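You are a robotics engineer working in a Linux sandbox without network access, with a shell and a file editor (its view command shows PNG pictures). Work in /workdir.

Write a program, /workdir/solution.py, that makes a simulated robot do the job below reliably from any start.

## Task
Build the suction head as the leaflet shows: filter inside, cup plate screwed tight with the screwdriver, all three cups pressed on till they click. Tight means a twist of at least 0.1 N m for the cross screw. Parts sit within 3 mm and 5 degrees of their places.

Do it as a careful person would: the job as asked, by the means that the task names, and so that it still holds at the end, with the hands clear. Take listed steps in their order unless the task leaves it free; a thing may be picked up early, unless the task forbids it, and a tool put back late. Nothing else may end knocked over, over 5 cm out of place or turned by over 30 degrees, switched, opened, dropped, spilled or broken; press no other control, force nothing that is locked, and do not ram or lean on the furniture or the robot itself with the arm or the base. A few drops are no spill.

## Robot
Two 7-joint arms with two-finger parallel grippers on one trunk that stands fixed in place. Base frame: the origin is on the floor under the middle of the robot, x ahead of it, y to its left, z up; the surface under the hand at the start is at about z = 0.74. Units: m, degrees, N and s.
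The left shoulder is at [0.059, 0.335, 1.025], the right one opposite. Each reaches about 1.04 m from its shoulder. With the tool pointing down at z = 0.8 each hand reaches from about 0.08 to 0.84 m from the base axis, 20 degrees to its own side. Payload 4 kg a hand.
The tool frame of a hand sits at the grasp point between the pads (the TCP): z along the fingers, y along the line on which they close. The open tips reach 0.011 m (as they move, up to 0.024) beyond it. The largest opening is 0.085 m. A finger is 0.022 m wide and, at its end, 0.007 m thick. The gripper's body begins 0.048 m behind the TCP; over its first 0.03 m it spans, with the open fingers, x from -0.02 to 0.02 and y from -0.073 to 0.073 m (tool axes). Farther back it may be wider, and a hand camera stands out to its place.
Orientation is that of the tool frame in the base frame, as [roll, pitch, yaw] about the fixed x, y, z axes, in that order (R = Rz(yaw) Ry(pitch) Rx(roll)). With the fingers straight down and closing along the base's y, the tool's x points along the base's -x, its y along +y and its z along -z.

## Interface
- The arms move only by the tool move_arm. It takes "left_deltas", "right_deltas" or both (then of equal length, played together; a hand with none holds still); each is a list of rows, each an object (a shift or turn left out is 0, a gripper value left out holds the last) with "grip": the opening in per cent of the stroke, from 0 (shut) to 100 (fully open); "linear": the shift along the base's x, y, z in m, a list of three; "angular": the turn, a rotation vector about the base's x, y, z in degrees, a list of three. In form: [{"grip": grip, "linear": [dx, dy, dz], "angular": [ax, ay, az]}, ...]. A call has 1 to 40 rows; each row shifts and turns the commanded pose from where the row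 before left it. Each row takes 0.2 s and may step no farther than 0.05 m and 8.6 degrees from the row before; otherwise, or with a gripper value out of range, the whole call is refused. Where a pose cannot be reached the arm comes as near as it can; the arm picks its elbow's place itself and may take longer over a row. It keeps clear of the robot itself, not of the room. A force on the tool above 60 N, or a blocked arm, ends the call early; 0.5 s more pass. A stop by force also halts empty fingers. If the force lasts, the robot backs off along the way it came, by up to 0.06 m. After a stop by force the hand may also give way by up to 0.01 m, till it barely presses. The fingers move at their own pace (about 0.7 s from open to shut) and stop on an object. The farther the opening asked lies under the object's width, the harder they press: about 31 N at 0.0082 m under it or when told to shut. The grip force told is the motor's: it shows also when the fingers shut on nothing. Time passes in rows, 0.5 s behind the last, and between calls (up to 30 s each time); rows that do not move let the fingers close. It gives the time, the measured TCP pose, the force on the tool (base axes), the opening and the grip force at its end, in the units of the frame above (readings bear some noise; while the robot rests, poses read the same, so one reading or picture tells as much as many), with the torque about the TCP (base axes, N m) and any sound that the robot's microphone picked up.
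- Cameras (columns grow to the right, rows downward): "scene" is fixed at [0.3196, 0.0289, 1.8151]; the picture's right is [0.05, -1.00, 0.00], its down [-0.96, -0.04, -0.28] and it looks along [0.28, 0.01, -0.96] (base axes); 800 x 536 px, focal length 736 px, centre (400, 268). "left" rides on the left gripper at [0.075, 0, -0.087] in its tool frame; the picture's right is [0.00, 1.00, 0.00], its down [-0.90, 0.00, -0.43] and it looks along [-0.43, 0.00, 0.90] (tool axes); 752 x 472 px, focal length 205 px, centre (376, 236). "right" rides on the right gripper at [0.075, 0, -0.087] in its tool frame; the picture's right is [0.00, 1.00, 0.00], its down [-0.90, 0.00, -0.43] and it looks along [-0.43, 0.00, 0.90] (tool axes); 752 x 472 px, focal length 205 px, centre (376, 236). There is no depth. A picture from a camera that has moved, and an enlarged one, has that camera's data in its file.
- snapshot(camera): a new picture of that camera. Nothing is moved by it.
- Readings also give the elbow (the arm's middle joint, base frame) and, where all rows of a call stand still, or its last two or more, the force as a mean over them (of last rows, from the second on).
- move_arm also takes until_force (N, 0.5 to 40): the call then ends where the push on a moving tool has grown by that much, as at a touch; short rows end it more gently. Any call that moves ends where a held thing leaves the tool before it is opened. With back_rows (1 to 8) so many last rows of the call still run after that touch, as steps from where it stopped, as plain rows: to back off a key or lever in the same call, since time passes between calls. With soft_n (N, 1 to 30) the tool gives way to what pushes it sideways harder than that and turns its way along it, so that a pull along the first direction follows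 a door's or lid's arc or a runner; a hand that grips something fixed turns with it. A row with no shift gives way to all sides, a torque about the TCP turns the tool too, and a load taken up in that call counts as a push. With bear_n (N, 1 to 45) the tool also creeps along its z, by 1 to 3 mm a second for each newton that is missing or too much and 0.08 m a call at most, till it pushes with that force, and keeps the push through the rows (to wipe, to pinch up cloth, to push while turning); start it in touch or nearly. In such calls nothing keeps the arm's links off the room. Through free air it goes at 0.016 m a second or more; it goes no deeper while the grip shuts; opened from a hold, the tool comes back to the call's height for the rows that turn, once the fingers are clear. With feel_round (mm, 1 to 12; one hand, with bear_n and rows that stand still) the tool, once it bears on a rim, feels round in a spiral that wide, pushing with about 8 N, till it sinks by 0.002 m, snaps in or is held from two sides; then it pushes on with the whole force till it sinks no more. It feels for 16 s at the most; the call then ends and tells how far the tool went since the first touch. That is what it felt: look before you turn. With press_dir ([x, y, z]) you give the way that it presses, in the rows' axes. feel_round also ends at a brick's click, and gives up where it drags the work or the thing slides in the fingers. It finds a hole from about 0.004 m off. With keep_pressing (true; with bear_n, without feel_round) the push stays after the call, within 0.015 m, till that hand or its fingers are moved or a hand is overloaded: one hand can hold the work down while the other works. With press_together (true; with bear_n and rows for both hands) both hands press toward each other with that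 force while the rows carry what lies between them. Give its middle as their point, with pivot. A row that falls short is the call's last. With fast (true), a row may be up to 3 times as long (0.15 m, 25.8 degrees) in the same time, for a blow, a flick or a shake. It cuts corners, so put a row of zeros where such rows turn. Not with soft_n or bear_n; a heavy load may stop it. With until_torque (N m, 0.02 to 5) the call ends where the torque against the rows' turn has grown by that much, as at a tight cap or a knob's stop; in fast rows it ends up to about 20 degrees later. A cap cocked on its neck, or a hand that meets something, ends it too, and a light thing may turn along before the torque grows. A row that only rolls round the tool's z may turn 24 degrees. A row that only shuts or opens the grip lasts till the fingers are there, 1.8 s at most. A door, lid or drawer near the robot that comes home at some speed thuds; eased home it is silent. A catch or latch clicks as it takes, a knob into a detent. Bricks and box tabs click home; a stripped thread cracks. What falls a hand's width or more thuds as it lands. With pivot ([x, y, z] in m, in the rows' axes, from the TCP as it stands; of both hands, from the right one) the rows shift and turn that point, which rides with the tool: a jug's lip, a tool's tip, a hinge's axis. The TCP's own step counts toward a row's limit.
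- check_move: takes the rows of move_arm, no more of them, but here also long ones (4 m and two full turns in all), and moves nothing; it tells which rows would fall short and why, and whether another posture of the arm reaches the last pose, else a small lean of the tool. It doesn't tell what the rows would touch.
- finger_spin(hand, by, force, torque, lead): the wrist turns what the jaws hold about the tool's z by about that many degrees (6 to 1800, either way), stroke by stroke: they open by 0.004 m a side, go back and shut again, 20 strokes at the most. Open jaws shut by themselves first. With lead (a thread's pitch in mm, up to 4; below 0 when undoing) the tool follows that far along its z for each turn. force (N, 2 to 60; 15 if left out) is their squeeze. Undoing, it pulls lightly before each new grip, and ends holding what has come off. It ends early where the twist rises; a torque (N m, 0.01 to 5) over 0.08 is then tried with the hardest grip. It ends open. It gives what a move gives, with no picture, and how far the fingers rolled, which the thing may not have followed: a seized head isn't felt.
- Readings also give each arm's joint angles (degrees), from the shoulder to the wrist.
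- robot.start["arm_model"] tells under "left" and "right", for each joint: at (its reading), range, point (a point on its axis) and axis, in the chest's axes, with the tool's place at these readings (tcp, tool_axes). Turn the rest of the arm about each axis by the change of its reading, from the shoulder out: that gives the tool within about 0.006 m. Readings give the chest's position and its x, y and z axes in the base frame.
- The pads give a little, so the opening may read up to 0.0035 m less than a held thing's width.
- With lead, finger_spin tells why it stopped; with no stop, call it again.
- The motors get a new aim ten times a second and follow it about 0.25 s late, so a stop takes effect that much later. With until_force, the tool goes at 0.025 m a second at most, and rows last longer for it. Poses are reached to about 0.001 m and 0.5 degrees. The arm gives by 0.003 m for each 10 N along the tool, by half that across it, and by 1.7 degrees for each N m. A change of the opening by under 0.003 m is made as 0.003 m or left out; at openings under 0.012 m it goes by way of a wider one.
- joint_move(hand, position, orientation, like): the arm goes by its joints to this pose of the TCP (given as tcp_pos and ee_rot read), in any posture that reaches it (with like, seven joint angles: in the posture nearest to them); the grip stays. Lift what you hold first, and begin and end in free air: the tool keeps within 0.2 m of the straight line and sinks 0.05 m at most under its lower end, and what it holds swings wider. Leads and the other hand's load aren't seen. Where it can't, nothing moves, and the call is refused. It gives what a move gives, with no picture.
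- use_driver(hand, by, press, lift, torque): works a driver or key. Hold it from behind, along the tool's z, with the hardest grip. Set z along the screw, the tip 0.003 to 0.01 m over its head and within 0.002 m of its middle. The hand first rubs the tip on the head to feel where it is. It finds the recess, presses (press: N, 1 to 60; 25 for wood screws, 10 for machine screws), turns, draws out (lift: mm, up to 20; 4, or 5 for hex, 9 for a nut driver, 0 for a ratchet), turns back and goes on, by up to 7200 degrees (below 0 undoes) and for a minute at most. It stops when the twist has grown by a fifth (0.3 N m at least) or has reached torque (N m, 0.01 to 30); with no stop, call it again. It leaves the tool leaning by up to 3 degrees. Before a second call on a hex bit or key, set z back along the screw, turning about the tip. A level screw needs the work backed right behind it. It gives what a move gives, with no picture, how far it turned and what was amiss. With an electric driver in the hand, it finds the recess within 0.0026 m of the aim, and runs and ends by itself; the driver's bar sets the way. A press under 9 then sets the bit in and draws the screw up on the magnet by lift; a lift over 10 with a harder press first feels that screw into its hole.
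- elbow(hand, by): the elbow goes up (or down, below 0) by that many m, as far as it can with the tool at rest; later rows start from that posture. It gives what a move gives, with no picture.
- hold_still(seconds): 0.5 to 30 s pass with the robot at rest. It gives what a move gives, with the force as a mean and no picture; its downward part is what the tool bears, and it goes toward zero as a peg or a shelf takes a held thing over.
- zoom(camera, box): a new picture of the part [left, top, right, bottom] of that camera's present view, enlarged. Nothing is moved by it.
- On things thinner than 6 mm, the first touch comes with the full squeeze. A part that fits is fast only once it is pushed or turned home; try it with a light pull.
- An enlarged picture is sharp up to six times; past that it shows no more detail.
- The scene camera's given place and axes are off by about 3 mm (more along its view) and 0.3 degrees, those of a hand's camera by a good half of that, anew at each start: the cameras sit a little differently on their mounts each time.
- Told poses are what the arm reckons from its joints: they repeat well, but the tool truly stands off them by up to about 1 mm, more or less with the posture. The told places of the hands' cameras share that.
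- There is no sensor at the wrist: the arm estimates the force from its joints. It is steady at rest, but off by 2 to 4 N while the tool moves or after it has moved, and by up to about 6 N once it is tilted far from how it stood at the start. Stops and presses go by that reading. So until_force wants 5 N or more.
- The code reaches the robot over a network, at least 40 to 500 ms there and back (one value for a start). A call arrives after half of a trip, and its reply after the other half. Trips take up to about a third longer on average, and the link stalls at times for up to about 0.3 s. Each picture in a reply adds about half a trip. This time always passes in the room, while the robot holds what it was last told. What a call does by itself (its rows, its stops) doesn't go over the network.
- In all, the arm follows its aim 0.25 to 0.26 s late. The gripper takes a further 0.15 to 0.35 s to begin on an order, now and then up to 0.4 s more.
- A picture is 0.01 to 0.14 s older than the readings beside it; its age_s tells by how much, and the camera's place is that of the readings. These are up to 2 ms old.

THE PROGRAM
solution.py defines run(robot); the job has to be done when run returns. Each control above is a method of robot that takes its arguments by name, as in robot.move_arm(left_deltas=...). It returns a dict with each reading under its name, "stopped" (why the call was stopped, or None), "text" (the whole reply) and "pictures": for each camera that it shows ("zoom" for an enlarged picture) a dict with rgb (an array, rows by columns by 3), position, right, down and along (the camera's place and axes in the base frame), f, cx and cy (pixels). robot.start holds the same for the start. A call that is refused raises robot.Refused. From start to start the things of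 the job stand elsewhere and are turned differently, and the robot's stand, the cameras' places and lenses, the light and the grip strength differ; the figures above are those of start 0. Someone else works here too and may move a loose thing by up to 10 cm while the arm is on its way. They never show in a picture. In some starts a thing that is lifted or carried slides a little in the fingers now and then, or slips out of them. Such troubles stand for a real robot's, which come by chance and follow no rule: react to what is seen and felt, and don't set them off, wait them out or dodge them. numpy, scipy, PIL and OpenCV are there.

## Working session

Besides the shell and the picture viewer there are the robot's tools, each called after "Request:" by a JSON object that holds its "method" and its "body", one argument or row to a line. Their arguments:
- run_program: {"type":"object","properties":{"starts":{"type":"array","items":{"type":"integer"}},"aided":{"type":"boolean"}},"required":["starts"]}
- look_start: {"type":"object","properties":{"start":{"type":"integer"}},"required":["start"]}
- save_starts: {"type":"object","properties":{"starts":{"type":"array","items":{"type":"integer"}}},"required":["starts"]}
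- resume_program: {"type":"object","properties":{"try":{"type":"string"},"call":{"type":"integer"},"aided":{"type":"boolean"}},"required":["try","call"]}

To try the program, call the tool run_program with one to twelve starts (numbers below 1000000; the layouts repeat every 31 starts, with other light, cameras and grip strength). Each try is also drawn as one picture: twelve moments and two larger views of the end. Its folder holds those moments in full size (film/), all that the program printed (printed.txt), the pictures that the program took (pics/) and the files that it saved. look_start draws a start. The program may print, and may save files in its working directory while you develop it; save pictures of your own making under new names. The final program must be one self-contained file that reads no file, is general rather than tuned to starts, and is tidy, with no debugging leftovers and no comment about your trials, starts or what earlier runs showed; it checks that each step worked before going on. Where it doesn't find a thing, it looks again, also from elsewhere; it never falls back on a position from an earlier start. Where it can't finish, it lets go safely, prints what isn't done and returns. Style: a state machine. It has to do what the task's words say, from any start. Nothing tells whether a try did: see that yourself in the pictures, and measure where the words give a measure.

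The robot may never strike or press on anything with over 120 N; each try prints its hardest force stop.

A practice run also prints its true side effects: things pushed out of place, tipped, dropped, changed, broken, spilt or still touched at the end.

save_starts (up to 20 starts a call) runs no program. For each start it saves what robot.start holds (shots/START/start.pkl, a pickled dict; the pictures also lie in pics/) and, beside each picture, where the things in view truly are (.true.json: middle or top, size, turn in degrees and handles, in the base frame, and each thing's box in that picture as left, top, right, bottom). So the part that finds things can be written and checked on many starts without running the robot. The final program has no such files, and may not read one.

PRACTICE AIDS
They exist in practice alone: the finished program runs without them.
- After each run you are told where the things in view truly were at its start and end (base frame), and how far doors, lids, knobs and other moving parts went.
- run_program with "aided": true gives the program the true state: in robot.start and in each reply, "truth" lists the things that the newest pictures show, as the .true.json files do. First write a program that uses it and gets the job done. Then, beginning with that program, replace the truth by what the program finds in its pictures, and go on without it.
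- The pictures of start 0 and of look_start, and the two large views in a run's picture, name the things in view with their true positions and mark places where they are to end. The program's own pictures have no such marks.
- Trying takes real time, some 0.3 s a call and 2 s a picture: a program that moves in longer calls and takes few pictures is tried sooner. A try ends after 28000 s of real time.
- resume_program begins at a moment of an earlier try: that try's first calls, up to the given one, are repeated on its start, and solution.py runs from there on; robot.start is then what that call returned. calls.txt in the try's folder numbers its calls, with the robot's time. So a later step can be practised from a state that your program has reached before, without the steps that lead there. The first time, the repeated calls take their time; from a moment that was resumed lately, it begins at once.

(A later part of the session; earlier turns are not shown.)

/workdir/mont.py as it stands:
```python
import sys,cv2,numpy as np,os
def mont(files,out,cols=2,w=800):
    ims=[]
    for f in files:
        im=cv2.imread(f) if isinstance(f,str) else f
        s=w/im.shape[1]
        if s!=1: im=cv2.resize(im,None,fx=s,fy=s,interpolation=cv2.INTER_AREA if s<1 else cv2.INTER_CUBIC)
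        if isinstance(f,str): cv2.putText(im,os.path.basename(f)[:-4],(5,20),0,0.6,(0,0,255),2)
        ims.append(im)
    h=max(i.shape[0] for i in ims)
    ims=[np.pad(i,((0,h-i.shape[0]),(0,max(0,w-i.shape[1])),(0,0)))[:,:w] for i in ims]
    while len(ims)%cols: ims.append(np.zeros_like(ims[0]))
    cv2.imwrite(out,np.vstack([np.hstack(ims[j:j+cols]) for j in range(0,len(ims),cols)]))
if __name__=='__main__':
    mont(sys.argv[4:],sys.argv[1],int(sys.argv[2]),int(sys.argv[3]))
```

```bash
cd /workdir; cat src/50_planner.py; cat dev/tilt.py | head -40; cat dev/lib.py
```

```text
# --------------------------------------------------------------------- planning

HOVER, CLIMB, TOPPLING = 0.05, 1.5, -12
ROOM_COST = {0.012: 0, 0.006: 1, 0.003: 3, 0.001: 7, 0.0: np.inf}

# Where to grip the lying screwdriver: place along it, span, cost.
BLADE_GRIPS = [(0.085, 0.006, 0), (0.07, 0.006, 3), (0.055, 0.006, 5), (0.04, 0.006, 7)]
HANDLE_GRIPS = [(0.15, 0.031, 0), (0.165, 0.031, 1), (0.18, 0.031, 3), (0.19, 0.031, 6)]

# Ways to pinch a lying screw: slant to its axis, place along it, span, cost; and its inset in the pads, cost.
SCREW_PINCHES = [(0, 0.0157, 0.011, 0), (0, 0.005, 0.011, 6), (15, 0.0157, 0.013, 2), (30, 0.012, 0.016, 2),
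                 (45, 0.0105, 0.018, 4), (60, 0.0095, 0.019, 5), (75, 0.009, 0.019, 6), (90, 0.009, 0.019, 6)]
SCREW_INSETS = [(0.008, 0), (0.004, 1.5), (-0.004, 1.5), (0.001, 10), (-0.001, 10)]

# How far a screw is dragged, and where the fingertips come down for it: beyond its axis, above it, cost.
RAKE = 0.04
RAKE_TOUCHES = [(0.014, 0, 0), (0.008, 0, 1), (0.004, 0, 3), (0.008, 0.005, 4), (0.004, 0.005, 5), (0, 0.003, 8)]


@dataclass
class Grasp:
    """A way to take a thing: the tool's pose, the span between the fingers, and their play as they come."""
    pose: np.ndarray
    span: float
    play: float
    cost: float
    creeps: bool = False
    arm: Arm = None

    @property
    def opening(self):
        return self.span + self.play

    def before(self, height):
        """The pose from which the hand comes: straight down, or along its fingers if it creeps under a roof."""
        return backed(self.pose, 1.5 * height) if self.creeps else raised(self.pose, height)


def hovers(arm, grasp):
    """Whether the hand stands over a grasp, ready to go down."""
    return near(arm.pose, arm.within_reach(grasp.before(HOVER)), 0.015, 20)


def lookout(arm, point, yaw, relief):
    """The tool pose at a point for a look downward, or as much higher as the fingers need to shut freely."""
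    T, points = pose(point, tool_axes(yaw)), np.vstack([hand_points(opening) for opening in (0, 0.04, STROKE)])
    return arm.within_reach(raised(T, max(0, relief.lift(apply(T, points), 0.015))))


def flight(arm, goals, relief, least):
    """Waypoints through the goals that clear the bench and keep the least height over the table; a load stays low."""
    poses, points = [arm.pose] + arm.path(goals, 0.008, 3), arm.points()
    swept = (apply(T, points) for T in poses)
    lifts = np.array([max(relief.lift(p, 0.016), TABLE + least - p[:, 2].min()) for p in swept])
    level = np.array([origin(T)[2] for T in poses])
    heights = level + (lifts if arm.load else np.maximum(lifts, 0))
    heights[[0, -1]] = np.maximum(heights, level)[[0, -1]]
    way = np.cumsum([0] + [apart(origin(a), origin(b)) + difference(a, b)[1] / 1000 for a, b in zip(poses, poses[1:])])
    heights = (heights - CLIMB * np.abs(way[:, None] - way)).max(axis=1)
    heights = np.minimum(np.maximum.accumulate(heights), np.maximum.accumulate(heights[::-1])[::-1])
    corners = cv2.approxPolyDP(np.float32([way, heights]).T.copy(), 0.003, False)[:, 0, 0]
    stations = [np.argmin([sum(difference(T, goal)) for T in poses]) for goal in goals[:-1]]
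    kept = sorted({0, *stations, *np.abs(way - corners[:, None]).argmin(axis=1), len(poses) - 1})
    return [arm.within_reach(raised(poses[i], heights[i] - level[i])) for i in kept]


def hold_of(T, thing):
    """How a thing sits in a hand at pose T. The x axis of a turned part is taken to point toward the wrist."""
    hold = inverse(T) @ thing.pose
    return hold if thing.kind is CUP_PLATE else pose(origin(hold), axes(hold[:3, 2], 0.01 * X - Z))


def plain_grasps(thing, at, span, more_cost=0.0, slant=0):
    """Grasps on a standing or lying thing, so far along it; across its axis, or turned from there by the slant."""
    kind, standing, spot, floor = thing.kind, not thing.lies, thing.along(at), thing.floor
    tilt = swing(Z, thing.axis * np.sign(thing.axis[2])) if standing else np.eye(3)
    yaws = range(0, 360, 15) if standing else bearing(thing.axis) + slant + np.array([0, 180])
    steep = thing.upright or kind is DRIVER
    pitches = range(-30, 31, 10) if steep else range(-50, 51, 10)
    rolls = (0, -10, 10, -20, 20) if thing.lies and kind in (AIR_FILTER, SUCTION_CUP) and not slant else (0,)
    for yaw, roll, pitch, (play, cost) in itertools.product(yaws, rolls, pitches, ((0.016, 0), (0.008, 2))):
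        T = pose(spot, tilt @ tool_axes(yaw) @ turn(X, roll) @ turn(Y, pitch))
        T = backed(T, fingertip(span) - kind.grip_depth)
        lower_finger = pad(span) + np.sign(roll) * (span + play + 0.014) / 2 * Y
        T = raised(T, max(0, floor + 0.003 - apply(T, lower_finger)[:, 2].min()))
        yield Grasp(T, span, play, more_cost + cost + abs(roll) / 4 + abs(pitch) / (6 if steep else 25))


def end_grasps(thing):
    """Grasps on a lying filter or cup from end to end, with some play either way."""
    span = np.ptp(np.vstack(thing.solids) @ heading(bearing(thing.axis)))
    return [grasp for slant in (75, 90, 105) for grasp in plain_grasps(thing, thing.kind.length / 2, span, 10, slant)]


def pinch(point, floor, yaw, pitch, inset):
    """The tool pose with the fingertips just over the floor and the point this far inside the pads.

    The inset is counted from the pads' edge on the tool's -x side, or from the other edge if below 0.
    """
    R = tool_axes(yaw) @ turn(Y, pitch)
    outline = pad(SCREW.width) @ R.T
    low = outline[:, 2].min()
    a, b, level = outline[:-1], outline[1:], low + 0.0045
    cut = (a[:, 2] < level) != (b[:, 2] < level)
    edges = a[cut] + (b - a)[cut] * ((level - a[cut, 2]) / (b - a)[cut, 2])[:, None]
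    spot = edges[1 if inset > 0 else 0] + inset * unit(edges[0] - edges[1])
    return pose([*(point - spot)[:2], floor + 0.001 - low], R)


def head_grasps(screw):
    """Grasps on a lying screw's head that leave its shank free."""
    head, floor = screw.along(SCREW.grip_at), screw.middle[2] - SCREW.lying_height
    for pitch, (play, cost) in itertools.product(range(0, 51, 10), ((0.007, 0), (0.004, 2))):
        yield Grasp(pinch(head, floor, bearing(-screw.axis), -pitch, 0.0035), SCREW.width, play, cost + pitch / 10)


def any_screw_grasps(screw):
    """Grasps that are only good for moving a screw: across it, aslant, or end to end."""
    level = SCREW.lying(0 * Z, 0)
    for (slant, at, span, cost), (inset, risk) in itertools.product(SCREW_PINCHES, SCREW_INSETS):
        floor = screw.along(at)[2] - apply(level, at * Z)[2]
        for yaw, pitch in itertools.product({slant, 180 - slant, 180 + slant, -slant % 360}, range(-50, 51, 10)):
            T = pinch(screw.along(at), floor, bearing(screw.axis) + yaw, pitch, inset)
            for play, more in ((0.007, 0), (0.004, 2)):
                yield Grasp(T, span, play, cost + risk + more + abs(pitch) / 20)


def shank_grasps(screw):
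    """Grasps on a screw that stands on its head, aslant so that it can be laid down."""
    for yaw, pitch in itertools.product(range(0, 360, 15), range(-40, 41, 10)):
        T = backed(pose(screw.along(0.005), tool_axes(yaw) @ turn(Y, pitch)), fingertip(0.006) - 0.004)
        yield Grasp(T, 0.006, 0.012, (40 - abs(pitch)) / 10)


def grasps_on(thing, for_good):
    """The ways to take a thing: for good, or just to move it to another place."""
    kind = thing.kind
    if kind is DRIVER:
        grips = BLADE_GRIPS if for_good else BLADE_GRIPS + HANDLE_GRIPS
        return [grasp for grip in grips for grasp in plain_grasps(thing, *grip)]
    ends = end_grasps(thing) if kind in (AIR_FILTER, SUCTION_CUP) and thing.lies and not for_good else []
    if kind is AIR_FILTER and not thing.upright:
        return [] if for_good else [*plain_grasps(thing, kind.length / 2, kind.width), *ends]
    if kind is not SCREW or thing.upright:
        return [*plain_grasps(thing, kind.grip_at, kind.width), *ends]
    if for_good:
        return head_grasps(thing) if thing.lies else []
    if not thing.lies:
        return shank_grasps(thing)
    return [*any_screw_grasps(thing), *plain_grasps(thing, kind.grip_at, kind.width, 12)]


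def awkwardness(arm, T, opening, relief, creeping=False):
    """How tight a tool pose is for reach and room; infinite if it cannot be taken."""
    strain = arm.strain(T)
    if np.isinf(strain):
        return strain
    local = hand_points(round(opening, 3))
    sag = 0.06 * (fingertip(opening) - local[:, 2:])
    return strain + ROOM_COST[relief.room(apply(T, local) - sag * Z, creeping)]


def best_goal(arm, hold, opening, goals, relief, limit=np.inf):
    """Of the goals (a pose of the load and its cost), the best one: its whole cost, and the load's pose."""
    best, release = (limit, None), inverse(hold)
    for goal, cost in goals:
        if cost < best[0]:
            cost += awkwardness(arm, goal @ release, opening, relief)
            best = (cost, goal) if cost < best[0] else best
    return best


def best_grasp(arms, thing, grasps, goals, relief, tried, limit=np.inf):
    """The grasp that takes the thing to one of the goals with the least cost under the limit, or None."""
    grasps, rated = list(grasps), []
    if len(relief.roofed(thing.middle + ring(0.02, 0), 0.012)):
        grasps += [replace(grasp, cost=grasp.cost + 5, creeps=True) for grasp in grasps]
    for grasp, arm in itertools.product(grasps, arms):
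        cost = grasp.cost + awkwardness(arm, grasp.pose, grasp.opening, relief, grasp.creeps)
        if cost < limit and grasp.creeps:
            cost += awkwardness(arm, grasp.before(HOVER), grasp.opening, relief) / 2
        if cost < limit:
            cost += 4 * sum(near(grasp.pose, T, 0.012, 20) for T in tried) + difference(arm.pose, grasp.pose)[1] / 180
            rated.append(replace(grasp, cost=cost - 3 * hovers(arm, grasp), arm=arm))
    best = None
    for grasp in sorted(rated, key=lambda g: g.cost)[:80]:
        if grasp.cost < limit:
            hold = hold_of(grasp.pose, thing)
            cost, goal = best_goal(grasp.arm, hold, grasp.opening, goals, relief, limit - grasp.cost)
            if goal is not None:
                limit = grasp.cost + cost
                best = replace(grasp, cost=limit)
    return best


def best_rake(arms, screw, relief, tried):
    """How shut fingertips best drag a screw into the open: the arm, the pose over the screw and the shift; or None."""
    best, limit, around = None, np.inf, np.vstack([ring(r, 0) for r in (0.015, 0.03, 0.045)])
    for direction in range(0, 360, 15):
        way = heading(direction)
        if not relief.free(screw.middle + np.linspace(0.005 * way, RAKE * way, 12), 0.003, True).all():
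            continue
        clutter = 30 * np.mean(relief.height(screw.middle + RAKE * way + around, 0.003) > TABLE + 0.001)
        drop = max(0, screw.floor - TABLE - relief.most("ground", screw.middle + 0.8 * RAKE * way, 0.006))
        for arm, swerve, side, pitch, (reach, rise, cost) in itertools.product(
                arms, (0, -30, 30), (0, 180), range(10, 61, 10), RAKE_TOUCHES):
            R = tool_axes(direction + swerve + side, pitch * heading(direction + swerve + 90))
            low = min(pad(0) @ R.T, key=lambda point: point[2])
            touch = pose(screw.along(0.011) - reach * way + rise * Z - low, R)
            shift = (reach + 0.8 * RAKE) * way
            over, end = raised(touch, 0.009 - rise), shifted(touch, shift - (rise + drop) * Z)
            cost += clutter + abs(swerve) / 15 + 4 * sum(near(over, T, 0.012, 20) for T in tried)
            for T, creeping in ((touch, True), (over, True), (end, True), (backed(over, 0.075), False)):
                cost += awkwardness(arm, T, 0, relief, creeping) / 2 if cost < limit else 0
            if cost < limit:
                best, limit = (arm, over, shift), cost
    return best


def spun(seats):
    """Goals for a round part: the seats, turned any way."""
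    return [(seat @ pose(R=turn(Z, a)), 0) for seat in seats for a in range(0, 360, 15)]


def bare_spots(radius, relief):
    """Bare points of the table and their costs: the two best for room and reach, and a spare one for each hand."""
    radii, rated = np.linspace(0, radius + 0.06, 12), []
    for point in box(np.arange(0.34, 0.53, 0.03), np.arange(-0.32, 0.49, 0.04), [TABLE]):
        bare = itertools.takewhile(lambda r: relief.height(point + ring(r, 0), 0.012).max() < TABLE + 0.001, radii)
        room = max(bare, default=0.0)
        if room > radius:
            rated.append((apart(point, (0.44, 0.06)) + 5 * (radii[-1] - room), point))
    points = [point for _, point in sorted(rated, key=lambda entry: entry[0])]
    spares = [[point for point in points[2:] if point[1] * side > 0][:1] for side in (1, -1)]
    return [(point, 0) for point in points[:2]] + [(point, 10) for spare in spares for point in spare]


def spare_places(kind, relief, side):
    """Goals just over bare table; a screw is best left pointing at the arm on this side.

    An upended cup is turned over in stages: moved into the open, left to topple, and then taken as it lies.
    """
    goals = []
    for (point, spot_cost), a in itertools.product(bare_spots(kind.radius, relief), range(0, 360, 15)):
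        foot = point + 0.003 * Z
        if kind is SCREW:
            cost, tip_raised = abs(wrap(a + 35 * side)) / 40, pose(point + 0.016 * Z, axes(heading(a) - 0.45 * Z, Z))
            ways = [(kind.lying(foot, a), cost), (tip_raised, cost + 8),
                    (kind.standing(foot, a), 14), (kind.upended(foot, a), 22)]
        else:
            ways = [(kind.standing(foot, a), 0)]
        if kind is AIR_FILTER:
            ways.append((kind.upended(foot, a), 0))
        if kind in (AIR_FILTER, SUCTION_CUP):
            ways.append((kind.lying(foot, a), 12 + abs(wrap(a - 180)) / 40))
        if kind is SUCTION_CUP:
            ways += [(kind.leaning(foot, a, TOPPLING), 16 + abs(wrap(a - 180)) / 40), (kind.upended(foot, a), 34)]
        goals += [(T, spot_cost + cost) for T, cost in ways]
    return sorted(goals, key=lambda goal: goal[1])
exec(open('/workdir/dev/lib.py').read())
def load(f):
    d=json.load(open(f+'.json')); rgb=cv2.imread(f+'.png')[...,::-1]
    pic=dict(rgb=rgb,**{k:d[k] for k in d})
    return View(pic,[140,140,135])
def view_of(d):
    v=View.__new__(View); v.__dict__.update(d['view']); v.rgb=v.rgb.astype(np.float32); v.shades={}; return v
def cases():
    for f in sorted(glob.glob('/workdir/runs/*/dbg/*straighten.pkl')):
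        d=pickle.load(open(f,'rb')); seat=d['extra'][0]
        tr=[u for u in d['truth'] if u['name']=='suction cup' and apart(u['centre'],origin(seat))<0.006]
        log=open(os.path.dirname(f)+'/../log.txt').read()
        st=sorted(glob.glob(os.path.dirname(f)+'/../states/*press_cup.pkl'))
        if not tr or not st: continue
        H=pickle.load(open(st[0],'rb'))['job']['bench'][1]['housing']
        yield f,view_of(d),seat,H,tr[0]
import glob,pickle,sys,time,json,os
sys.path.insert(0,'/workdir')
from mont import mont
for _f in sorted(glob.glob('/workdir/src/*.py')): exec(compile(open(_f).read(),_f,'exec'))
np.set_printoptions(precision=4,suppress=True,linewidth=200)
def logs():
    for f in sorted(glob.glob('/workdir/runs/0[12]*/log.pkl'),key=lambda f:int(f.split('start')[1].split('/')[0])):
        yield int(f.split('start')[1].split('/')[0]),pickle.load(open(f,'rb'))
def whites(log):
    w={}
    for l in log:
        if l['tag']=='fingers': w[l['cam']]=np.median(l['pic']['rgb'][:250,250:500].reshape(-1,3),0)
        if l['tag']=='tile' and 'scene' not in w: w['scene']=np.median(l['pic']['rgb'].reshape(-1,3),0)
    return w
def draw(view,items,ctr=None,half=None,k=1):
    im=np.clip(view.rgb*150,0,255).astype(np.uint8)[...,::-1].copy()
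    off=np.zeros(2)
    if ctr is not None:
        c=view.project(ctr); h=int(half*view.scale(ctr)); off=np.round(c)-h
        im=cv2.warpAffine(im,np.array([[1,0,-off[0]],[0,1,-off[1]]],float),(2*h,2*h)); k=k/(2*h)
    if k!=1: im=cv2.resize(im,None,fx=k,fy=k,interpolation=cv2.INTER_CUBIC)
    for solids in items:
        p,n=view.outline(solids,count=90)
        for u in (view.project(p)-off+0.5)*k-0.5: cv2.circle(im,(int(u[0]*8),int(u[1]*8)),5,(0,0,255),-1,cv2.LINE_AA,3)
    return im
```

```bash
cd /workdir; cat dev/debug.py | head -120; ls runs/069_start58/dbg | tail -45; tail -60 runs/069_start58/log.txt | cut -c1-220
```

```text
# ---- development aids (not part of the final program)
import os, time, pickle, traceback
np.set_printoptions(precision=4, suppress=True, linewidth=200)
DBG = dict(n=0, truth=[], calls=0, t=0)
os.makedirs('dbg', exist_ok=True)
NAMES = {'air filter': AIR_FILTER, 'cup plate': CUP_PLATE, 'cross screw': SCREW, 'suction cup': SUCTION_CUP, 'cross screwdriver': DRIVER}
import builtins
LOG = open('log.txt', 'w'); MOVES = open('moves.txt', 'w')
def say(*a): builtins.print('[%d %.0fs]' % (DBG['calls'], DBG['t']), *a, file=LOG, flush=True)
def print(*a): say('!!', *a)
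class Spy:
    def __init__(s, robot): s._r = robot; s.start = robot.start; s.Refused = robot.Refused
    def __getattr__(s, name):
        f = getattr(s._r, name)
        def g(**kw):
            DBG['calls'] += 1
            r = f(**kw)
            if 'truth' in r and r.get('pictures'): DBG['truth'] = r['truth']
            if 't' in r: DBG['t'] = r['t']
            if 'left_tcp_pos' in r:
                for h in ('left', 'right'):
                    if h + '_deltas' in kw or kw.get('hand') == h:
                        builtins.print(DBG['calls'], name, h, len(kw.get(h + '_deltas', [])), {k: v for k, v in kw.items() if 'deltas' not in k}, [x for x in kw.get(h + '_deltas', [])[:1] if 'grip' in x], r[h + '_tcp_pos'], r[h + '_ee_rot'], 'F', r[h + '_wrist_force'], 'w', r[h + '_opening'], r[h + '_gripper_force'], r[h + '_joint angles'], (r['stopped'] or '')[:70], file=MOVES, flush=True)
            if name == 'check_move' and 'every row is in reach' not in r['text']: say('   check_move:', r['text'][:160].replace('\n', ' '))
            heard = [l for l in r['text'].split('\n') if 'heard' in l]
            if heard: say('   ', heard)
            if r.get('stopped') and 'as much as was asked' not in r['stopped']: say('   stop:', r['stopped'][:150])
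            if name == 'use_driver': say('   ', [l for l in r['text'].split('\n') if not l.startswith(('left', 'right', 'chest', 't:'))])
            return r
        return g
def overlay(view, items, tag):
    DBG['n'] += 1
    im = np.clip(view.rgb * 160, 0, 255).astype(np.uint8)[..., ::-1].copy()
    for solids in items:
        try: p, n = view.outline(solids, count=70)
        except Exception: continue
        for u in view.project(p): cv2.circle(im, (int(u[0] * 8), int(u[1] * 8)), 7, (0, 0, 255), -1, cv2.LINE_AA, 3)
    cv2.putText(im, '%d %s' % (DBG['calls'], tag), (5, 25), 0, 0.8, (0, 255, 255), 2)
    cv2.imwrite('dbg/%03d_%s.jpg' % (DBG['n'], tag.split()[0]), im)
    if KEEP_VIEWS:
        v = View.__new__(View); v.__dict__.update(view.__dict__); v.shades = {}; v.rgb = view.rgb.astype(np.float16)
        pickle.dump(dict(view=v.__dict__, items=items, truth=DBG['truth'], tag=tag, extra=DBG.pop('extra', None)), open('dbg/%03d_%s.pkl' % (DBG['n'], tag.split()[0]), 'wb'))
KEEP_VIEWS = True
def versus(thing):
    tr = [u for u in DBG['truth'] if NAMES.get(u['name']) is thing.kind]
    m = thing.middle if thing.kind is not CUP_PLATE else apply(thing.pose, [-0.0145, 0, 0.015])
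    s = '%s q%.2f at %s tilt %.0f' % (thing.kind.name, thing.quality, m.round(4), angle(thing.axis, Z))
    if thing.kind is CUP_PLATE: s += ' yaw %.1f' % wrap(bearing(thing.pose[:3, 0]) - 90)
    if not tr: return s
    u = min(tr, key=lambda u: np.linalg.norm(np.array(u['centre']) - m))
    return s + ' | off %s tilt %s yaw %s' % (((m - u['centre']) * 1000).round(1), u['tilt'], u['yaw'])
_rec = Bench.recognise
def recognise(self, kind, view, guesses, doubt, before=None):
    t = _rec(self, kind, view, guesses, doubt, before)
    who = 'scene' if view.position[2] > 1.3 else 'hand'
    say('  see(%s)' % who, versus(t)); DBG['extra'] = (guesses, enc(self), enc(before))
    overlay(view, [moved(t.pose, s) for _, s in kind.looks], '%s_%s q%.2f' % (who, kind.name, t.quality))
    return t
Bench.recognise = recognise
_lean = Bench.recognise_leaning
def recognise_leaning(self, level, views):
    t0 = time.process_time(); t = _lean(self, level, views)
    say('  !! lean', versus(t), 'cpu %.0f' % (time.process_time() - t0))
    for v in views:
        DBG['extra'] = (enc(level), enc(self), enc(t))
        overlay(v, [moved(t.pose, s) for _, s in t.kind.looks], 'lean_%s q%.2f' % (t.kind.name, t.quality))
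    return t
Bench.recognise_leaning = recognise_leaning
_look = Camera.look
def look(self, *a, **k):
    DBG['view'] = _look(self, *a, **k); return DBG['view']
Camera.look = look
def wrap_method(cls, name, before=None, after=None):
    f = getattr(cls, name, None)
    if f is None: return
    def g(self, *a, **k):
        if before: before(self, *a, **k)
        r = None
        try:
            r = f(self, *a, **k); return r
        finally:
            if after:
                try: after(self, r, *a, **k)
                except Exception: say(traceback.format_exc())
    g.__name__ = name; setattr(cls, name, g)
def describe(T):
    yaw, lean = yaw_and_lean(T[:3, :3]); return '%s yaw %.0f lean %.0f@%.0f' % (origin(T).round(4), yaw, np.linalg.norm(lean), bearing(-T[:3, 2]))
def before_load(s, arm, *a, **k): DBG['hold'] = arm.load.pose
def after_load(s, r, arm, *a, **k):
    if not arm.load: return
    h = arm.held; d = arm.load.along(h.kind.grip_at) - apply(DBG['hold'], h.kind.grip_at * Z)
    h.quality = arm.load.quality; say('  load', versus(h), 'moved', (d * 1000).round(1), rotation_vector(arm.load.pose[:3, :3] @ DBG['hold'][:3, :3].T).round(1), 'open', arm.opening)
    DBG['extra'] = (arm.pose, DBG['hold'], arm.opening)
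    overlay(DBG['view'], [moved(h.pose, s) for _, s in HELD_LOOKS.get(h.kind, h.kind.looks)], 'load_%s q%.2f' % (h.kind.name, h.quality))
wrap_method(Worker, 'check_load', before_load, after_load)
wrap_method(Worker, 'close_on', lambda s, t, g: say(' grasp', t.kind.name, g.arm.name, describe(g.pose), 'open %.3f cost %.1f' % (g.opening, g.cost)),
            lambda s, r, t, g: say('  closed', g.arm.opening, 'off', ((origin(g.arm.pose) - origin(g.pose)) * 1000).round(1), 'q', g.arm.read('joint angles')))
wrap_method(Worker, 'set_in', lambda s, arm, goal, *a, **k: (say(' set_in', describe(goal @ inverse(arm.load.pose)), 'q', arm.read('joint angles')), DBG.update(goal=goal)), lambda s, *a, **k: DBG.pop('goal', None))
wrap_method(Arm, 'lower', None, lambda arm, r, *a, **k: 'goal' in DBG and arm.load and say('   poke', r, ((origin(arm.held.pose) - origin(DBG['goal'])) * 1000).round(1), arm.read('wrist_force')))
wrap_method(Worker, 'put_down', None, lambda s, r, arm, g: say(' put down', describe(arm.pose)))
wrap_method(Arm, 'calibrate', None, lambda s, r: say('calibrated', s.name, s.camera.error * 1000, s.read('joint angles')))
wrap_method(Job, 'find_fixtures', None, lambda s, r: s.bench and say('housing', origin(s.bench.housing), bearing(s.bench.housing[:3, 0]), s.scene.error, 'leaflet', origin(s.bench.leaflet), 'parkings', [a.parking for a in s.arms]))
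_fit = fit
def fit(views, looks, T, *a, **k):
    r = _fit(views, looks, T, *a, **k)
    who = __import__('sys')._getframe(1).f_code.co_name
    if who == 'find_bit': DBG.setdefault('qs', []).append(round(r[1], 2))
    elif who not in ('refit', 'check_load', 'calibrate', '<genexpr>', 'recognise_leaning'):
        say('  fit in', who, 'q%.2f' % r[1], 'moved', ((origin(r[0]) - origin(T)) * 1000).round(1), rotation_vector(r[0][:3, :3] @ T[:3, :3].T).round(1), 'to', origin(r[0]).round(4))
        DBG['extra'] = (T, a, k); overlay(views[0], [moved(r[0], s) for _, s in looks], '%s q%.2f' % (who, r[1]))
    return r
def enc(x):
    if isinstance(x, Thing): return ('Thing', x.kind.name, x.pose, x.quality)
    if isinstance(x, Kind): return ('Kind', x.name)
    if isinstance(x, View): return ('View', {**x.__dict__, 'shades': {}, 'rgb': x.rgb.astype(np.float16)})
    if isinstance(x, Bench): return ('Bench', enc(x.__dict__))
    if isinstance(x, list): return [enc(y) for y in x]
    if isinstance(x, dict): return {enc(k): enc(v) for k, v in x.items()}
    return x
176_lean_screwdriver.pkl
177_lean_screwdriver.jpg
177_lean_screwdriver.pkl
178_hand_screwdriver.jpg
178_hand_screwdriver.pkl
179_lean_screwdriver.jpg
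179_lean_screwdriver.pkl
180_lean_screwdriver.jpg
180_lean_screwdriver.pkl
181_lean_screwdriver.jpg
181_lean_screwdriver.pkl
182_hand_screwdriver.jpg
182_hand_screwdriver.pkl
183_lean_screwdriver.jpg
183_lean_screwdriver.pkl
184_lean_screwdriver.jpg
184_lean_screwdriver.pkl
185_lean_screwdriver.jpg
185_lean_screwdriver.pkl
186_hand_screwdriver.jpg
186_hand_screwdriver.pkl
187_lean_screwdriver.jpg
187_lean_screwdriver.pkl
188_lean_screwdriver.jpg
188_lean_screwdriver.pkl
189_lean_screwdriver.jpg
189_lean_screwdriver.pkl
190_hand_screwdriver.jpg
190_hand_screwdriver.pkl
191_lean_screwdriver.jpg
191_lean_screwdriver.pkl
192_lean_screwdriver.jpg
192_lean_screwdriver.pkl
193_lean_screwdriver.jpg
193_lean_screwdriver.pkl
194_hand_screwdriver.jpg
194_hand_screwdriver.pkl
195_hand_screwdriver.jpg
195_hand_screwdriver.pkl
196_lean_screwdriver.jpg
196_lean_screwdriver.pkl
197_lean_screwdriver.jpg
197_lean_screwdriver.pkl
198_lean_screwdriver.jpg
198_lean_screwdriver.pkl
[1514 3030s]   see(hand) screwdriver q0.19 at [0.7235 0.1759 0.7548] tilt 87 | off [186.5  96.9 -38.2] tilt 74 yaw -105.0
[1530 3056s]   !! lean screwdriver q0.27 at [0.7131 0.1441 0.8064] tilt 78 | off [176.1  65.1  13.4] tilt 74 yaw -105.0 cpu 13
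[1530 3056s] !! return_driver: no screwdriver is to be seen
[1533 3074s] STATE return_driver
[1592 3186s]   see(hand) screwdriver q0.18 at [0.7235 0.1752 0.7548] tilt 87 | off [186.5  96.2 -38.2] tilt 74 yaw -105.0
[1608 3212s]   !! lean screwdriver q0.22 at [0.6595 0.1704 0.7412] tilt 154 | off [122.5  91.4 -51.8] tilt 74 yaw -105.0 cpu 12
[1608 3212s] !! return_driver: no screwdriver is to be seen
[1611 3229s] STATE return_driver
[1670 3341s]   see(hand) screwdriver q0.22 at [0.6116 0.207  0.7628] tilt 87 | off [ 74.6 128.  -30.2] tilt 74 yaw -105.0
[1686 3371s]   !! lean screwdriver q0.40 at [0.5695 0.1643 0.8238] tilt 78 | off [32.5 85.3 30.8] tilt 74 yaw -105.0 cpu 10
[1695 3400s]   see(hand) screwdriver q0.00 at [0.5534 0.1716 0.8238] tilt 78 | off [16.4 92.6 30.8] tilt 74 yaw -105.0
[1695 3400s] !! return_driver: the screwdriver is not where it was
[1698 3404s] STATE return_driver
[1756 3520s]   see(hand) screwdriver q0.18 at [0.7235 0.1753 0.7548] tilt 87 | off [185.5  96.3 -38.2] tilt 74 yaw -104.0
[1772 3547s]   !! lean screwdriver q0.25 at [0.6887 0.1687 0.8155] tilt 79 | off [150.7  89.7  22.5] tilt 74 yaw -104.0 cpu 14
[1772 3547s] !! return_driver: no screwdriver is to be seen
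[1775 3565s] STATE return_driver
[1827 3669s]   see(hand) screwdriver q0.24 at [0.6104 0.1403 0.7628] tilt 87 | off [ 72.4  61.3 -30.2] tilt 74 yaw -104.0
[1836 3682s]   !! lean screwdriver q0.76 at [0.5494 0.0793 0.7927] tilt 96 | off [11.4  0.3 -0.3] tilt 74 yaw -104.0 cpu 5
[1846 3708s]   see(hand) screwdriver q0.16 at [0.5488 0.0734 0.7828] tilt 87 | off [ 10.8  -5.6 -10.2] tilt 74 yaw -104.0
[1846 3708s] !! return_driver: the screwdriver is not where it was
[1849 3712s] STATE return_driver
[1901 3812s]   see(hand) screwdriver q0.23 at [0.6107 0.1404 0.7628] tilt 87 | off [ 71.7  62.4 -30.2] tilt 74 yaw -104.0
[1910 3826s]   !! lean screwdriver q0.69 at [0.5645 0.08   0.7957] tilt 31 | off [25.5  2.   2.7] tilt 74 yaw -104.0 cpu 5
[1917 3842s] !! return_driver: there is no way to take the screwdriver
[1917 3842s] STATE return_driver
[1919 3842s]   see(scene) screwdriver q0.09 at [0.5355 0.2109 0.8378] tilt 87
[1933 3881s]   !! lean screwdriver q0.35 at [0.5615 0.1598 0.8441] tilt 164 | off [22.5 81.8 51.1] tilt 74 yaw -104.0 cpu 13
[1940 3906s] !! return_driver: there is no way to take the screwdriver
[1940 3906s] STATE return_driver
[1996 4032s]   see(hand) screwdriver q0.19 at [0.7227 0.1751 0.7548] tilt 87 | off [183.7  97.1 -38.2] tilt 74 yaw -104.0
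[2012 4058s]   !! lean screwdriver q0.24 at [0.6589 0.1698 0.7411] tilt 155 | off [119.9  91.8 -51.9] tilt 74 yaw -104.0 cpu 13
[2012 4058s] !! return_driver: no screwdriver is to be seen
[2015 4075s] STATE return_driver
[2074 4191s]   see(hand) screwdriver q0.22 at [0.6114 0.2078 0.7628] tilt 87 | off [ 72.4 129.8 -30.2] tilt 74 yaw -104.0
[2090 4222s]   !! lean screwdriver q0.34 at [0.5584 0.1372 0.8287] tilt 63 | off [19.4 59.2 35.7] tilt 74 yaw -104.0 cpu 10
[2090 4222s] !! return_driver: no screwdriver is to be seen
[2093 4236s] STATE return_driver
[2152 4352s]   see(hand) screwdriver q0.19 at [0.7231 0.1751 0.7548] tilt 87 | off [183.1  97.1 -38.2] tilt 76 yaw -104.0
[2168 4379s]   !! lean screwdriver q0.26 at [0.6612 0.1441 0.7896] tilt 92 | off [121.2  66.1  -3.4] tilt 76 yaw -104.0 cpu 14
[2168 4379s] !! return_driver: no screwdriver is to be seen
[2171 4396s] STATE return_driver
[2230 4512s]   see(hand) screwdriver q0.18 at [0.7233 0.1754 0.7548] tilt 87 | off [183.3  97.4 -38.2] tilt 76 yaw -104.0
[2246 4538s]   !! lean screwdriver q0.23 at [0.6582 0.1698 0.7401] tilt 155 | off [118.2  91.8 -52.9] tilt 76 yaw -104.0 cpu 13
[2246 4538s] !! return_driver: no screwdriver is to be seen
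[2249 4555s] STATE return_driver
[2308 4670s]   see(hand) screwdriver q0.18 at [0.7242 0.1757 0.7548] tilt 87 | off [184.2  97.7 -38.2] tilt 76 yaw -104.0
[2324 4697s]   !! lean screwdriver q0.23 at [0.6583 0.1703 0.7404] tilt 155 | off [118.3  92.3 -52.6] tilt 76 yaw -104.0 cpu 15
[2324 4697s] !! return_driver: no screwdriver is to be seen
[2327 4716s] STATE return_driver
[2386 4831s]   see(hand) screwdriver q0.24 at [0.6124 0.2067 0.7628] tilt 87 | off [ 72.4 128.7 -30.2] tilt 76 yaw -104.0
[2403 4863s]   !! lean screwdriver q0.43 at [0.6189 0.2449 0.8248] tilt 47 | off [ 78.9 166.9  31.8] tilt 76 yaw -104.0 cpu 12
[2413 4897s]   see(hand) screwdriver q0.10 at [0.621  0.2385 0.8248] tilt 47 | off [ 81.  160.5  31.8] tilt 76 yaw -104.0
[2413 4897s] !! return_driver: the screwdriver is not where it was
[2416 4901s] STATE give_up
[2416 4901s] STATE return_driver
[2475 5014s]   see(hand) screwdriver q0.18 at [0.7235 0.1755 0.7548] tilt 87 | off [183.5  97.5 -38.2] tilt 76 yaw -104.0
[2491 5041s]   !! lean screwdriver q0.23 at [0.6595 0.1697 0.7402] tilt 155 | off [119.5  91.7 -52.8] tilt 76 yaw -104.0 cpu 16
[2494 5066s] !! Not done: 3 x cup not in place.
[2494 5066s] cpu 457
```

```bash
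cd /workdir; grep -n "STATE\|!!\|see(" runs/069_start58/log.txt | sed -n '/return_driver/,$p' | head -30 | cut -c1-200; grep -n -B2 -A12 "STATE return_driver" runs/069_start58/log.txt | head -50 | cut -c1-200; ls runs/069_start58/dbg | grep jpg | sed -n '98,135p' | tr '\n' ' '; ls runs/069_start58/states | head -40 | tr '\n' ' '
```

```text
180:[671 1329s] STATE return_driver
182:[673 1334s] !! return_driver: the screwdriver slipped out of the left hand
183:[680 1345s] !! LANDED []
184:[680 1345s] STATE return_driver
185:[729 1434s]   see(hand) screwdriver q0.23 at [0.6099 0.1407 0.7628] tilt 87 | off [ 72.9  61.7 -30.2] tilt 74 yaw -105.0
186:[742 1460s]   see(hand) screwdriver q0.18 at [0.7233 0.1756 0.7548] tilt 87 | off [186.3  96.6 -38.2] tilt 74 yaw -105.0
187:[758 1485s]   !! lean screwdriver q0.23 at [0.6591 0.1699 0.741 ] tilt 155 | off [122.1  90.9 -52. ] tilt 74 yaw -105.0 cpu 14
188:[758 1485s] !! return_driver: no screwdriver is to be seen
189:[761 1503s] STATE return_driver
190:[820 1618s]   see(hand) screwdriver q0.18 at [0.7237 0.1755 0.7548] tilt 87 | off [186.7  96.5 -38.2] tilt 74 yaw -105.0
191:[836 1645s]   !! lean screwdriver q0.23 at [0.6585 0.1694 0.7403] tilt 155 | off [121.5  90.4 -52.7] tilt 74 yaw -105.0 cpu 13
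192:[836 1645s] !! return_driver: no screwdriver is to be seen
193:[839 1662s] STATE return_driver
194:[898 1779s]   see(hand) screwdriver q0.18 at [0.7244 0.1757 0.7548] tilt 87 | off [187.4  96.7 -38.2] tilt 74 yaw -105.0
195:[914 1806s]   !! lean screwdriver q0.23 at [0.6583 0.1699 0.7413] tilt 155 | off [121.3  90.9 -51.7] tilt 74 yaw -105.0 cpu 14
196:[914 1806s] !! return_driver: no screwdriver is to be seen
197:[917 1823s] STATE return_driver
198:[975 1936s] !! return_driver: no screwdriver is to be seen
199:[976 1936s] STATE return_driver
200:[1027 2035s]   see(hand) screwdriver q0.23 at [0.6097 0.1411 0.7628] tilt 87 | off [ 72.7  62.1 -30.2] tilt 74 yaw -105.0
201:[1040 2060s]   see(hand) screwdriver q0.24 at [0.6118 0.2072 0.7628] tilt 87 | off [ 74.8 128.2 -30.2] tilt 74 yaw -105.0
202:[1056 2090s]   !! lean screwdriver q0.32 at [0.5723 0.1695 0.8229] tilt 94 | off [35.3 90.5 29.9] tilt 74 yaw -105.0 cpu 9
203:[1056 2090s] !! return_driver: no screwdriver is to be seen
204:[1059 2104s] STATE return_driver
205:[1064 2113s]   see(scene) screwdriver q0.10 at [0.5346 0.2111 0.8378] tilt 87
206:[1078 2134s]   !! lean screwdriver q0.31 at [0.5615 0.1601 0.8511] tilt 164 | off [24.5 81.1 58.1] tilt 74 yaw -105.0 cpu 12
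207:[1125 2237s]   see(hand) screwdriver q0.23 at [0.6097 0.1408 0.7628] tilt 87 | off [ 72.7  61.8 -30.2] tilt 74 yaw -105.0
208:[1138 2263s]   see(hand) screwdriver q0.18 at [0.7239 0.1753 0.7548] tilt 87 | off [186.9  96.3 -38.2] tilt 74 yaw -105.0
209:[1154 2290s]   !! lean screwdriver q0.23 at [0.659  0.1704 0.7409] tilt 155 | off [122.   91.4 -52.1] tilt 74 yaw -105.0 cpu 13
210:[1154 2290s] !! return_driver: no screwdriver is to be seen
178-[669 1325s]    stop: stopped in row 3 (left hand): the torque grew by the amount asked; the commanded pose is now the measured one
179-[669 1325s]    twist 24 2.0 True [-0.3  0.8 -9. ] [-0.5, 0.0, -1.6] j7 -34.9
180:[671 1329s] STATE return_driver
181-[673 1334s]    stop: stopped in row 22 (left hand): the held thing left the tool; the commanded pose is now the measured one
182-[673 1334s] !! return_driver: the screwdriver slipped out of the left hand
183-[680 1345s] !! LANDED []
184:[680 1345s] STATE return_driver
185-[729 1434s]   see(hand) screwdriver q0.23 at [0.6099 0.1407 0.7628] tilt 87 | off [ 72.9  61.7 -30.2] tilt 74 yaw -105.0
186-[742 1460s]   see(hand) screwdriver q0.18 at [0.7233 0.1756 0.7548] tilt 87 | off [186.3  96.6 -38.2] tilt 74 yaw -105.0
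187-[758 1485s]   !! lean screwdriver q0.23 at [0.6591 0.1699 0.741 ] tilt 155 | off [122.1  90.9 -52. ] tilt 74 yaw -105.0 cpu 14
188-[758 1485s] !! return_driver: no screwdriver is to be seen
189:[761 1503s] STATE return_driver
190-[820 1618s]   see(hand) screwdriver q0.18 at [0.7237 0.1755 0.7548] tilt 87 | off [186.7  96.5 -38.2] tilt 74 yaw -105.0
191-[836 1645s]   !! lean screwdriver q0.23 at [0.6585 0.1694 0.7403] tilt 155 | off [121.5  90.4 -52.7] tilt 74 yaw -105.0 cpu 13
192-[836 1645s] !! return_driver: no screwdriver is to be seen
193:[839 1662s] STATE return_driver
194-[898 1779s]   see(hand) screwdriver q0.18 at [0.7244 0.1757 0.7548] tilt 87 | off [187.4  96.7 -38.2] tilt 74 yaw -105.0
195-[914 1806s]   !! lean screwdriver q0.23 at [0.6583 0.1699 0.7413] tilt 155 | off [121.3  90.9 -51.7] tilt 74 yaw -105.0 cpu 14
196-[914 1806s] !! return_driver: no screwdriver is to be seen
197:[917 1823s] STATE return_driver
198-[975 1936s] !! return_driver: no screwdriver is to be seen
199:[976 1936s] STATE return_driver
200-[1027 2035s]   see(hand) screwdriver q0.23 at [0.6097 0.1411 0.7628] tilt 87 | off [ 72.7  62.1 -30.2] tilt 74 yaw -105.0
201-[1040 2060s]   see(hand) screwdriver q0.24 at [0.6118 0.2072 0.7628] tilt 87 | off [ 74.8 128.2 -30.2] tilt 74 yaw -105.0
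202-[1056 2090s]   !! lean screwdriver q0.32 at [0.5723 0.1695 0.8229] tilt 94 | off [35.3 90.5 29.9] tilt 74 yaw -105.0 cpu 9
203-[1056 2090s] !! return_driver: no screwdriver is to be seen
204:[1059 2104s] STATE return_driver
205-[1064 2113s]   see(scene) screwdriver q0.10 at [0.5346 0.2111 0.8378] tilt 87
206-[1078 2134s]   !! lean screwdriver q0.31 at [0.5615 0.1601 0.8511] tilt 164 | off [24.5 81.1 58.1] tilt 74 yaw -105.0 cpu 12
207-[1125 2237s]   see(hand) screwdriver q0.23 at [0.6097 0.1408 0.7628] tilt 87 | off [ 72.7  61.8 -30.2] tilt 74 yaw -105.0
208-[1138 2263s]   see(hand) screwdriver q0.18 at [0.7239 0.1753 0.7548] tilt 87 | off [186.9  96.3 -38.2] tilt 74 yaw -105.0
209-[1154 2290s]   !! lean screwdriver q0.23 at [0.659  0.1704 0.7409] tilt 155 | off [122.   91.4 -52.1] tilt 74 yaw -105.0 cpu 13
210-[1154 2290s] !! return_driver: no screwdriver is to be seen
211:[1157 2306s] STATE return_driver
212-[1216 2422s]   see(hand) screwdriver q0.18 at [0.7233 0.1756 0.7548] tilt 87 | off [186.3  96.6 -38.2] tilt 74 yaw -105.0
213-[1232 2448s]   !! lean screwdriver q0.23 at [0.6595 0.1699 0.7402] tilt 155 | off [122.5  90.9 -52.8] tilt 74 yaw -105.0 cpu 15
214-[1232 2448s] !! return_driver: no screwdriver is to be seen
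215:[1235 2467s] STATE return_driver
216-[1287 2570s]   see(hand) screwdriver q0.22 at [0.6098 0.1409 0.7628] tilt 87 | off [ 72.8  61.9 -30.2] tilt 74 yaw -105.0
217-[1300 2596s]   see(hand) screwdriver q0.18 at [0.7228 0.1758 0.7548] tilt 87 | off [185.8  96.8 -38.2] tilt 74 yaw -105.0
218-[1316 2624s]   !! lean screwdriver q0.23 at [0.6594 0.1693 0.7405] tilt 155 | off [122.4  90.3 -52.5] tilt 74 yaw -105.0 cpu 14
219-[1316 2624s] !! return_driver: no screwdriver is to be seen
220:[1319 2642s] STATE return_driver
221-[1377 2759s] !! return_driver: no screwdriver is to be seen
222:[1378 2759s] STATE return_driver
223-[1436 2870s]   see(hand) screwdriver q0.18 at [0.7238 0.1755 0.7548] tilt 87 | off [186.8  96.5 -38.2] tilt 74 yaw -105.0
224-[1452 2896s]   !! lean screwdriver q0.23 at [0.659  0.1705 0.7408] tilt 155 | off [122.   91.5 -52.2] tilt 74 yaw -105.0 cpu 13
225-[1452 2896s] !! return_driver: no screwdriver is to be seen
226:[1455 2914s] STATE return_driver
227-[1514 3030s]   see(hand) screwdriver q0.19 at [0.7235 0.1759 0.7548] tilt 87 | off [186.5  96.9 -38.2] tilt 74 yaw -105.0
098_<lambda>.jpg 099_bit.jpg 100_<lambda>.jpg 101_bit.jpg 102_hand_screwdriver.jpg 103_hand_screwdriver.jpg 104_lean_screwdriver.jpg 105_lean_screwdriver.jpg 106_lean_screwdriver.jpg 107_hand_screwdriver.jpg 108_lean_screwdriver.jpg 109_lean_screwdriver.jpg 110_lean_screwdriver.jpg 111_hand_screwdriver.jpg 112_lean_screwdriver.jpg 113_lean_screwdriver.jpg 114_lean_screwdriver.jpg 115_hand_screwdriver.jpg 116_hand_screwdriver.jpg 117_lean_screwdriver.jpg 118_lean_screwdriver.jpg 119_lean_screwdriver.jpg 120_scene_screwdriver.jpg 121_lean_screwdriver.jpg 122_lean_screwdriver.jpg 123_lean_screwdriver.jpg 124_hand_screwdriver.jpg 125_hand_screwdriver.jpg 126_lean_screwdriver.jpg 127_lean_screwdriver.jpg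 128_lean_screwdriver.jpg 129_hand_screwdriver.jpg 130_lean_screwdriver.jpg 131_lean_screwdriver.jpg 132_lean_screwdriver.jpg 133_hand_screwdriver.jpg 134_hand_screwdriver.jpg 135_lean_screwdriver.jpg 1059_return_driver.pkl 106_insert_filter.pkl 110_clear_round_housing.pkl 114_seat_plate.pkl 1157_return_driver.pkl 1235_return_driver.pkl 1319_return_driver.pkl 1378_return_driver.pkl 1455_return_driver.pkl 150_seat_plate.pkl 1533_return_driver.pkl 154_stand_screw.pkl 1611_return_driver.pkl 1698_return_driver.pkl 1775_return_driver.pkl 1849_return_driver.pkl 1917_return_driver.pkl 1940_return_driver.pkl 2015_return_driver.pkl 2093_return_driver.pkl 2171_return_driver.pkl 2249_return_driver.pkl 2327_return_driver.pkl 2416_give_up.pkl 2416_return_driver.pkl 243_stand_screw.pkl 331_stand_screw.pkl 336_take_driver.pkl 377_tighten.pkl 47_insert_filter.pkl 518_tighten.pkl 671_return_driver.pkl 680_return_driver.pkl 761_return_driver.pkl 839_return_driver.pkl 917_return_driver.pkl 976_return_driver.pkl 
```

```bash
cd /workdir; cat dev/sheet.py; python3 dev/sheet.py 3 600 '069_start58/dbg/10[2-9]*.jpg' '069_start58/dbg/110*.jpg'
```

```text
import sys,glob,cv2
sys.path.insert(0,'/workdir')
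from mont import mont
# sheet.py cols width glob...
files=[f for g in sys.argv[3:] for f in sorted(glob.glob('/workdir/runs/'+g))]
ims=[]
for f in files:
    im=cv2.imread(f); cv2.putText(im,f.split('/')[3],(5,im.shape[0]-10),0,0.7,(0,255,0),2); ims.append(im)
mont(ims,'/workdir/v/a.png',int(sys.argv[1]),int(sys.argv[2])); print(len(ims))
9
```

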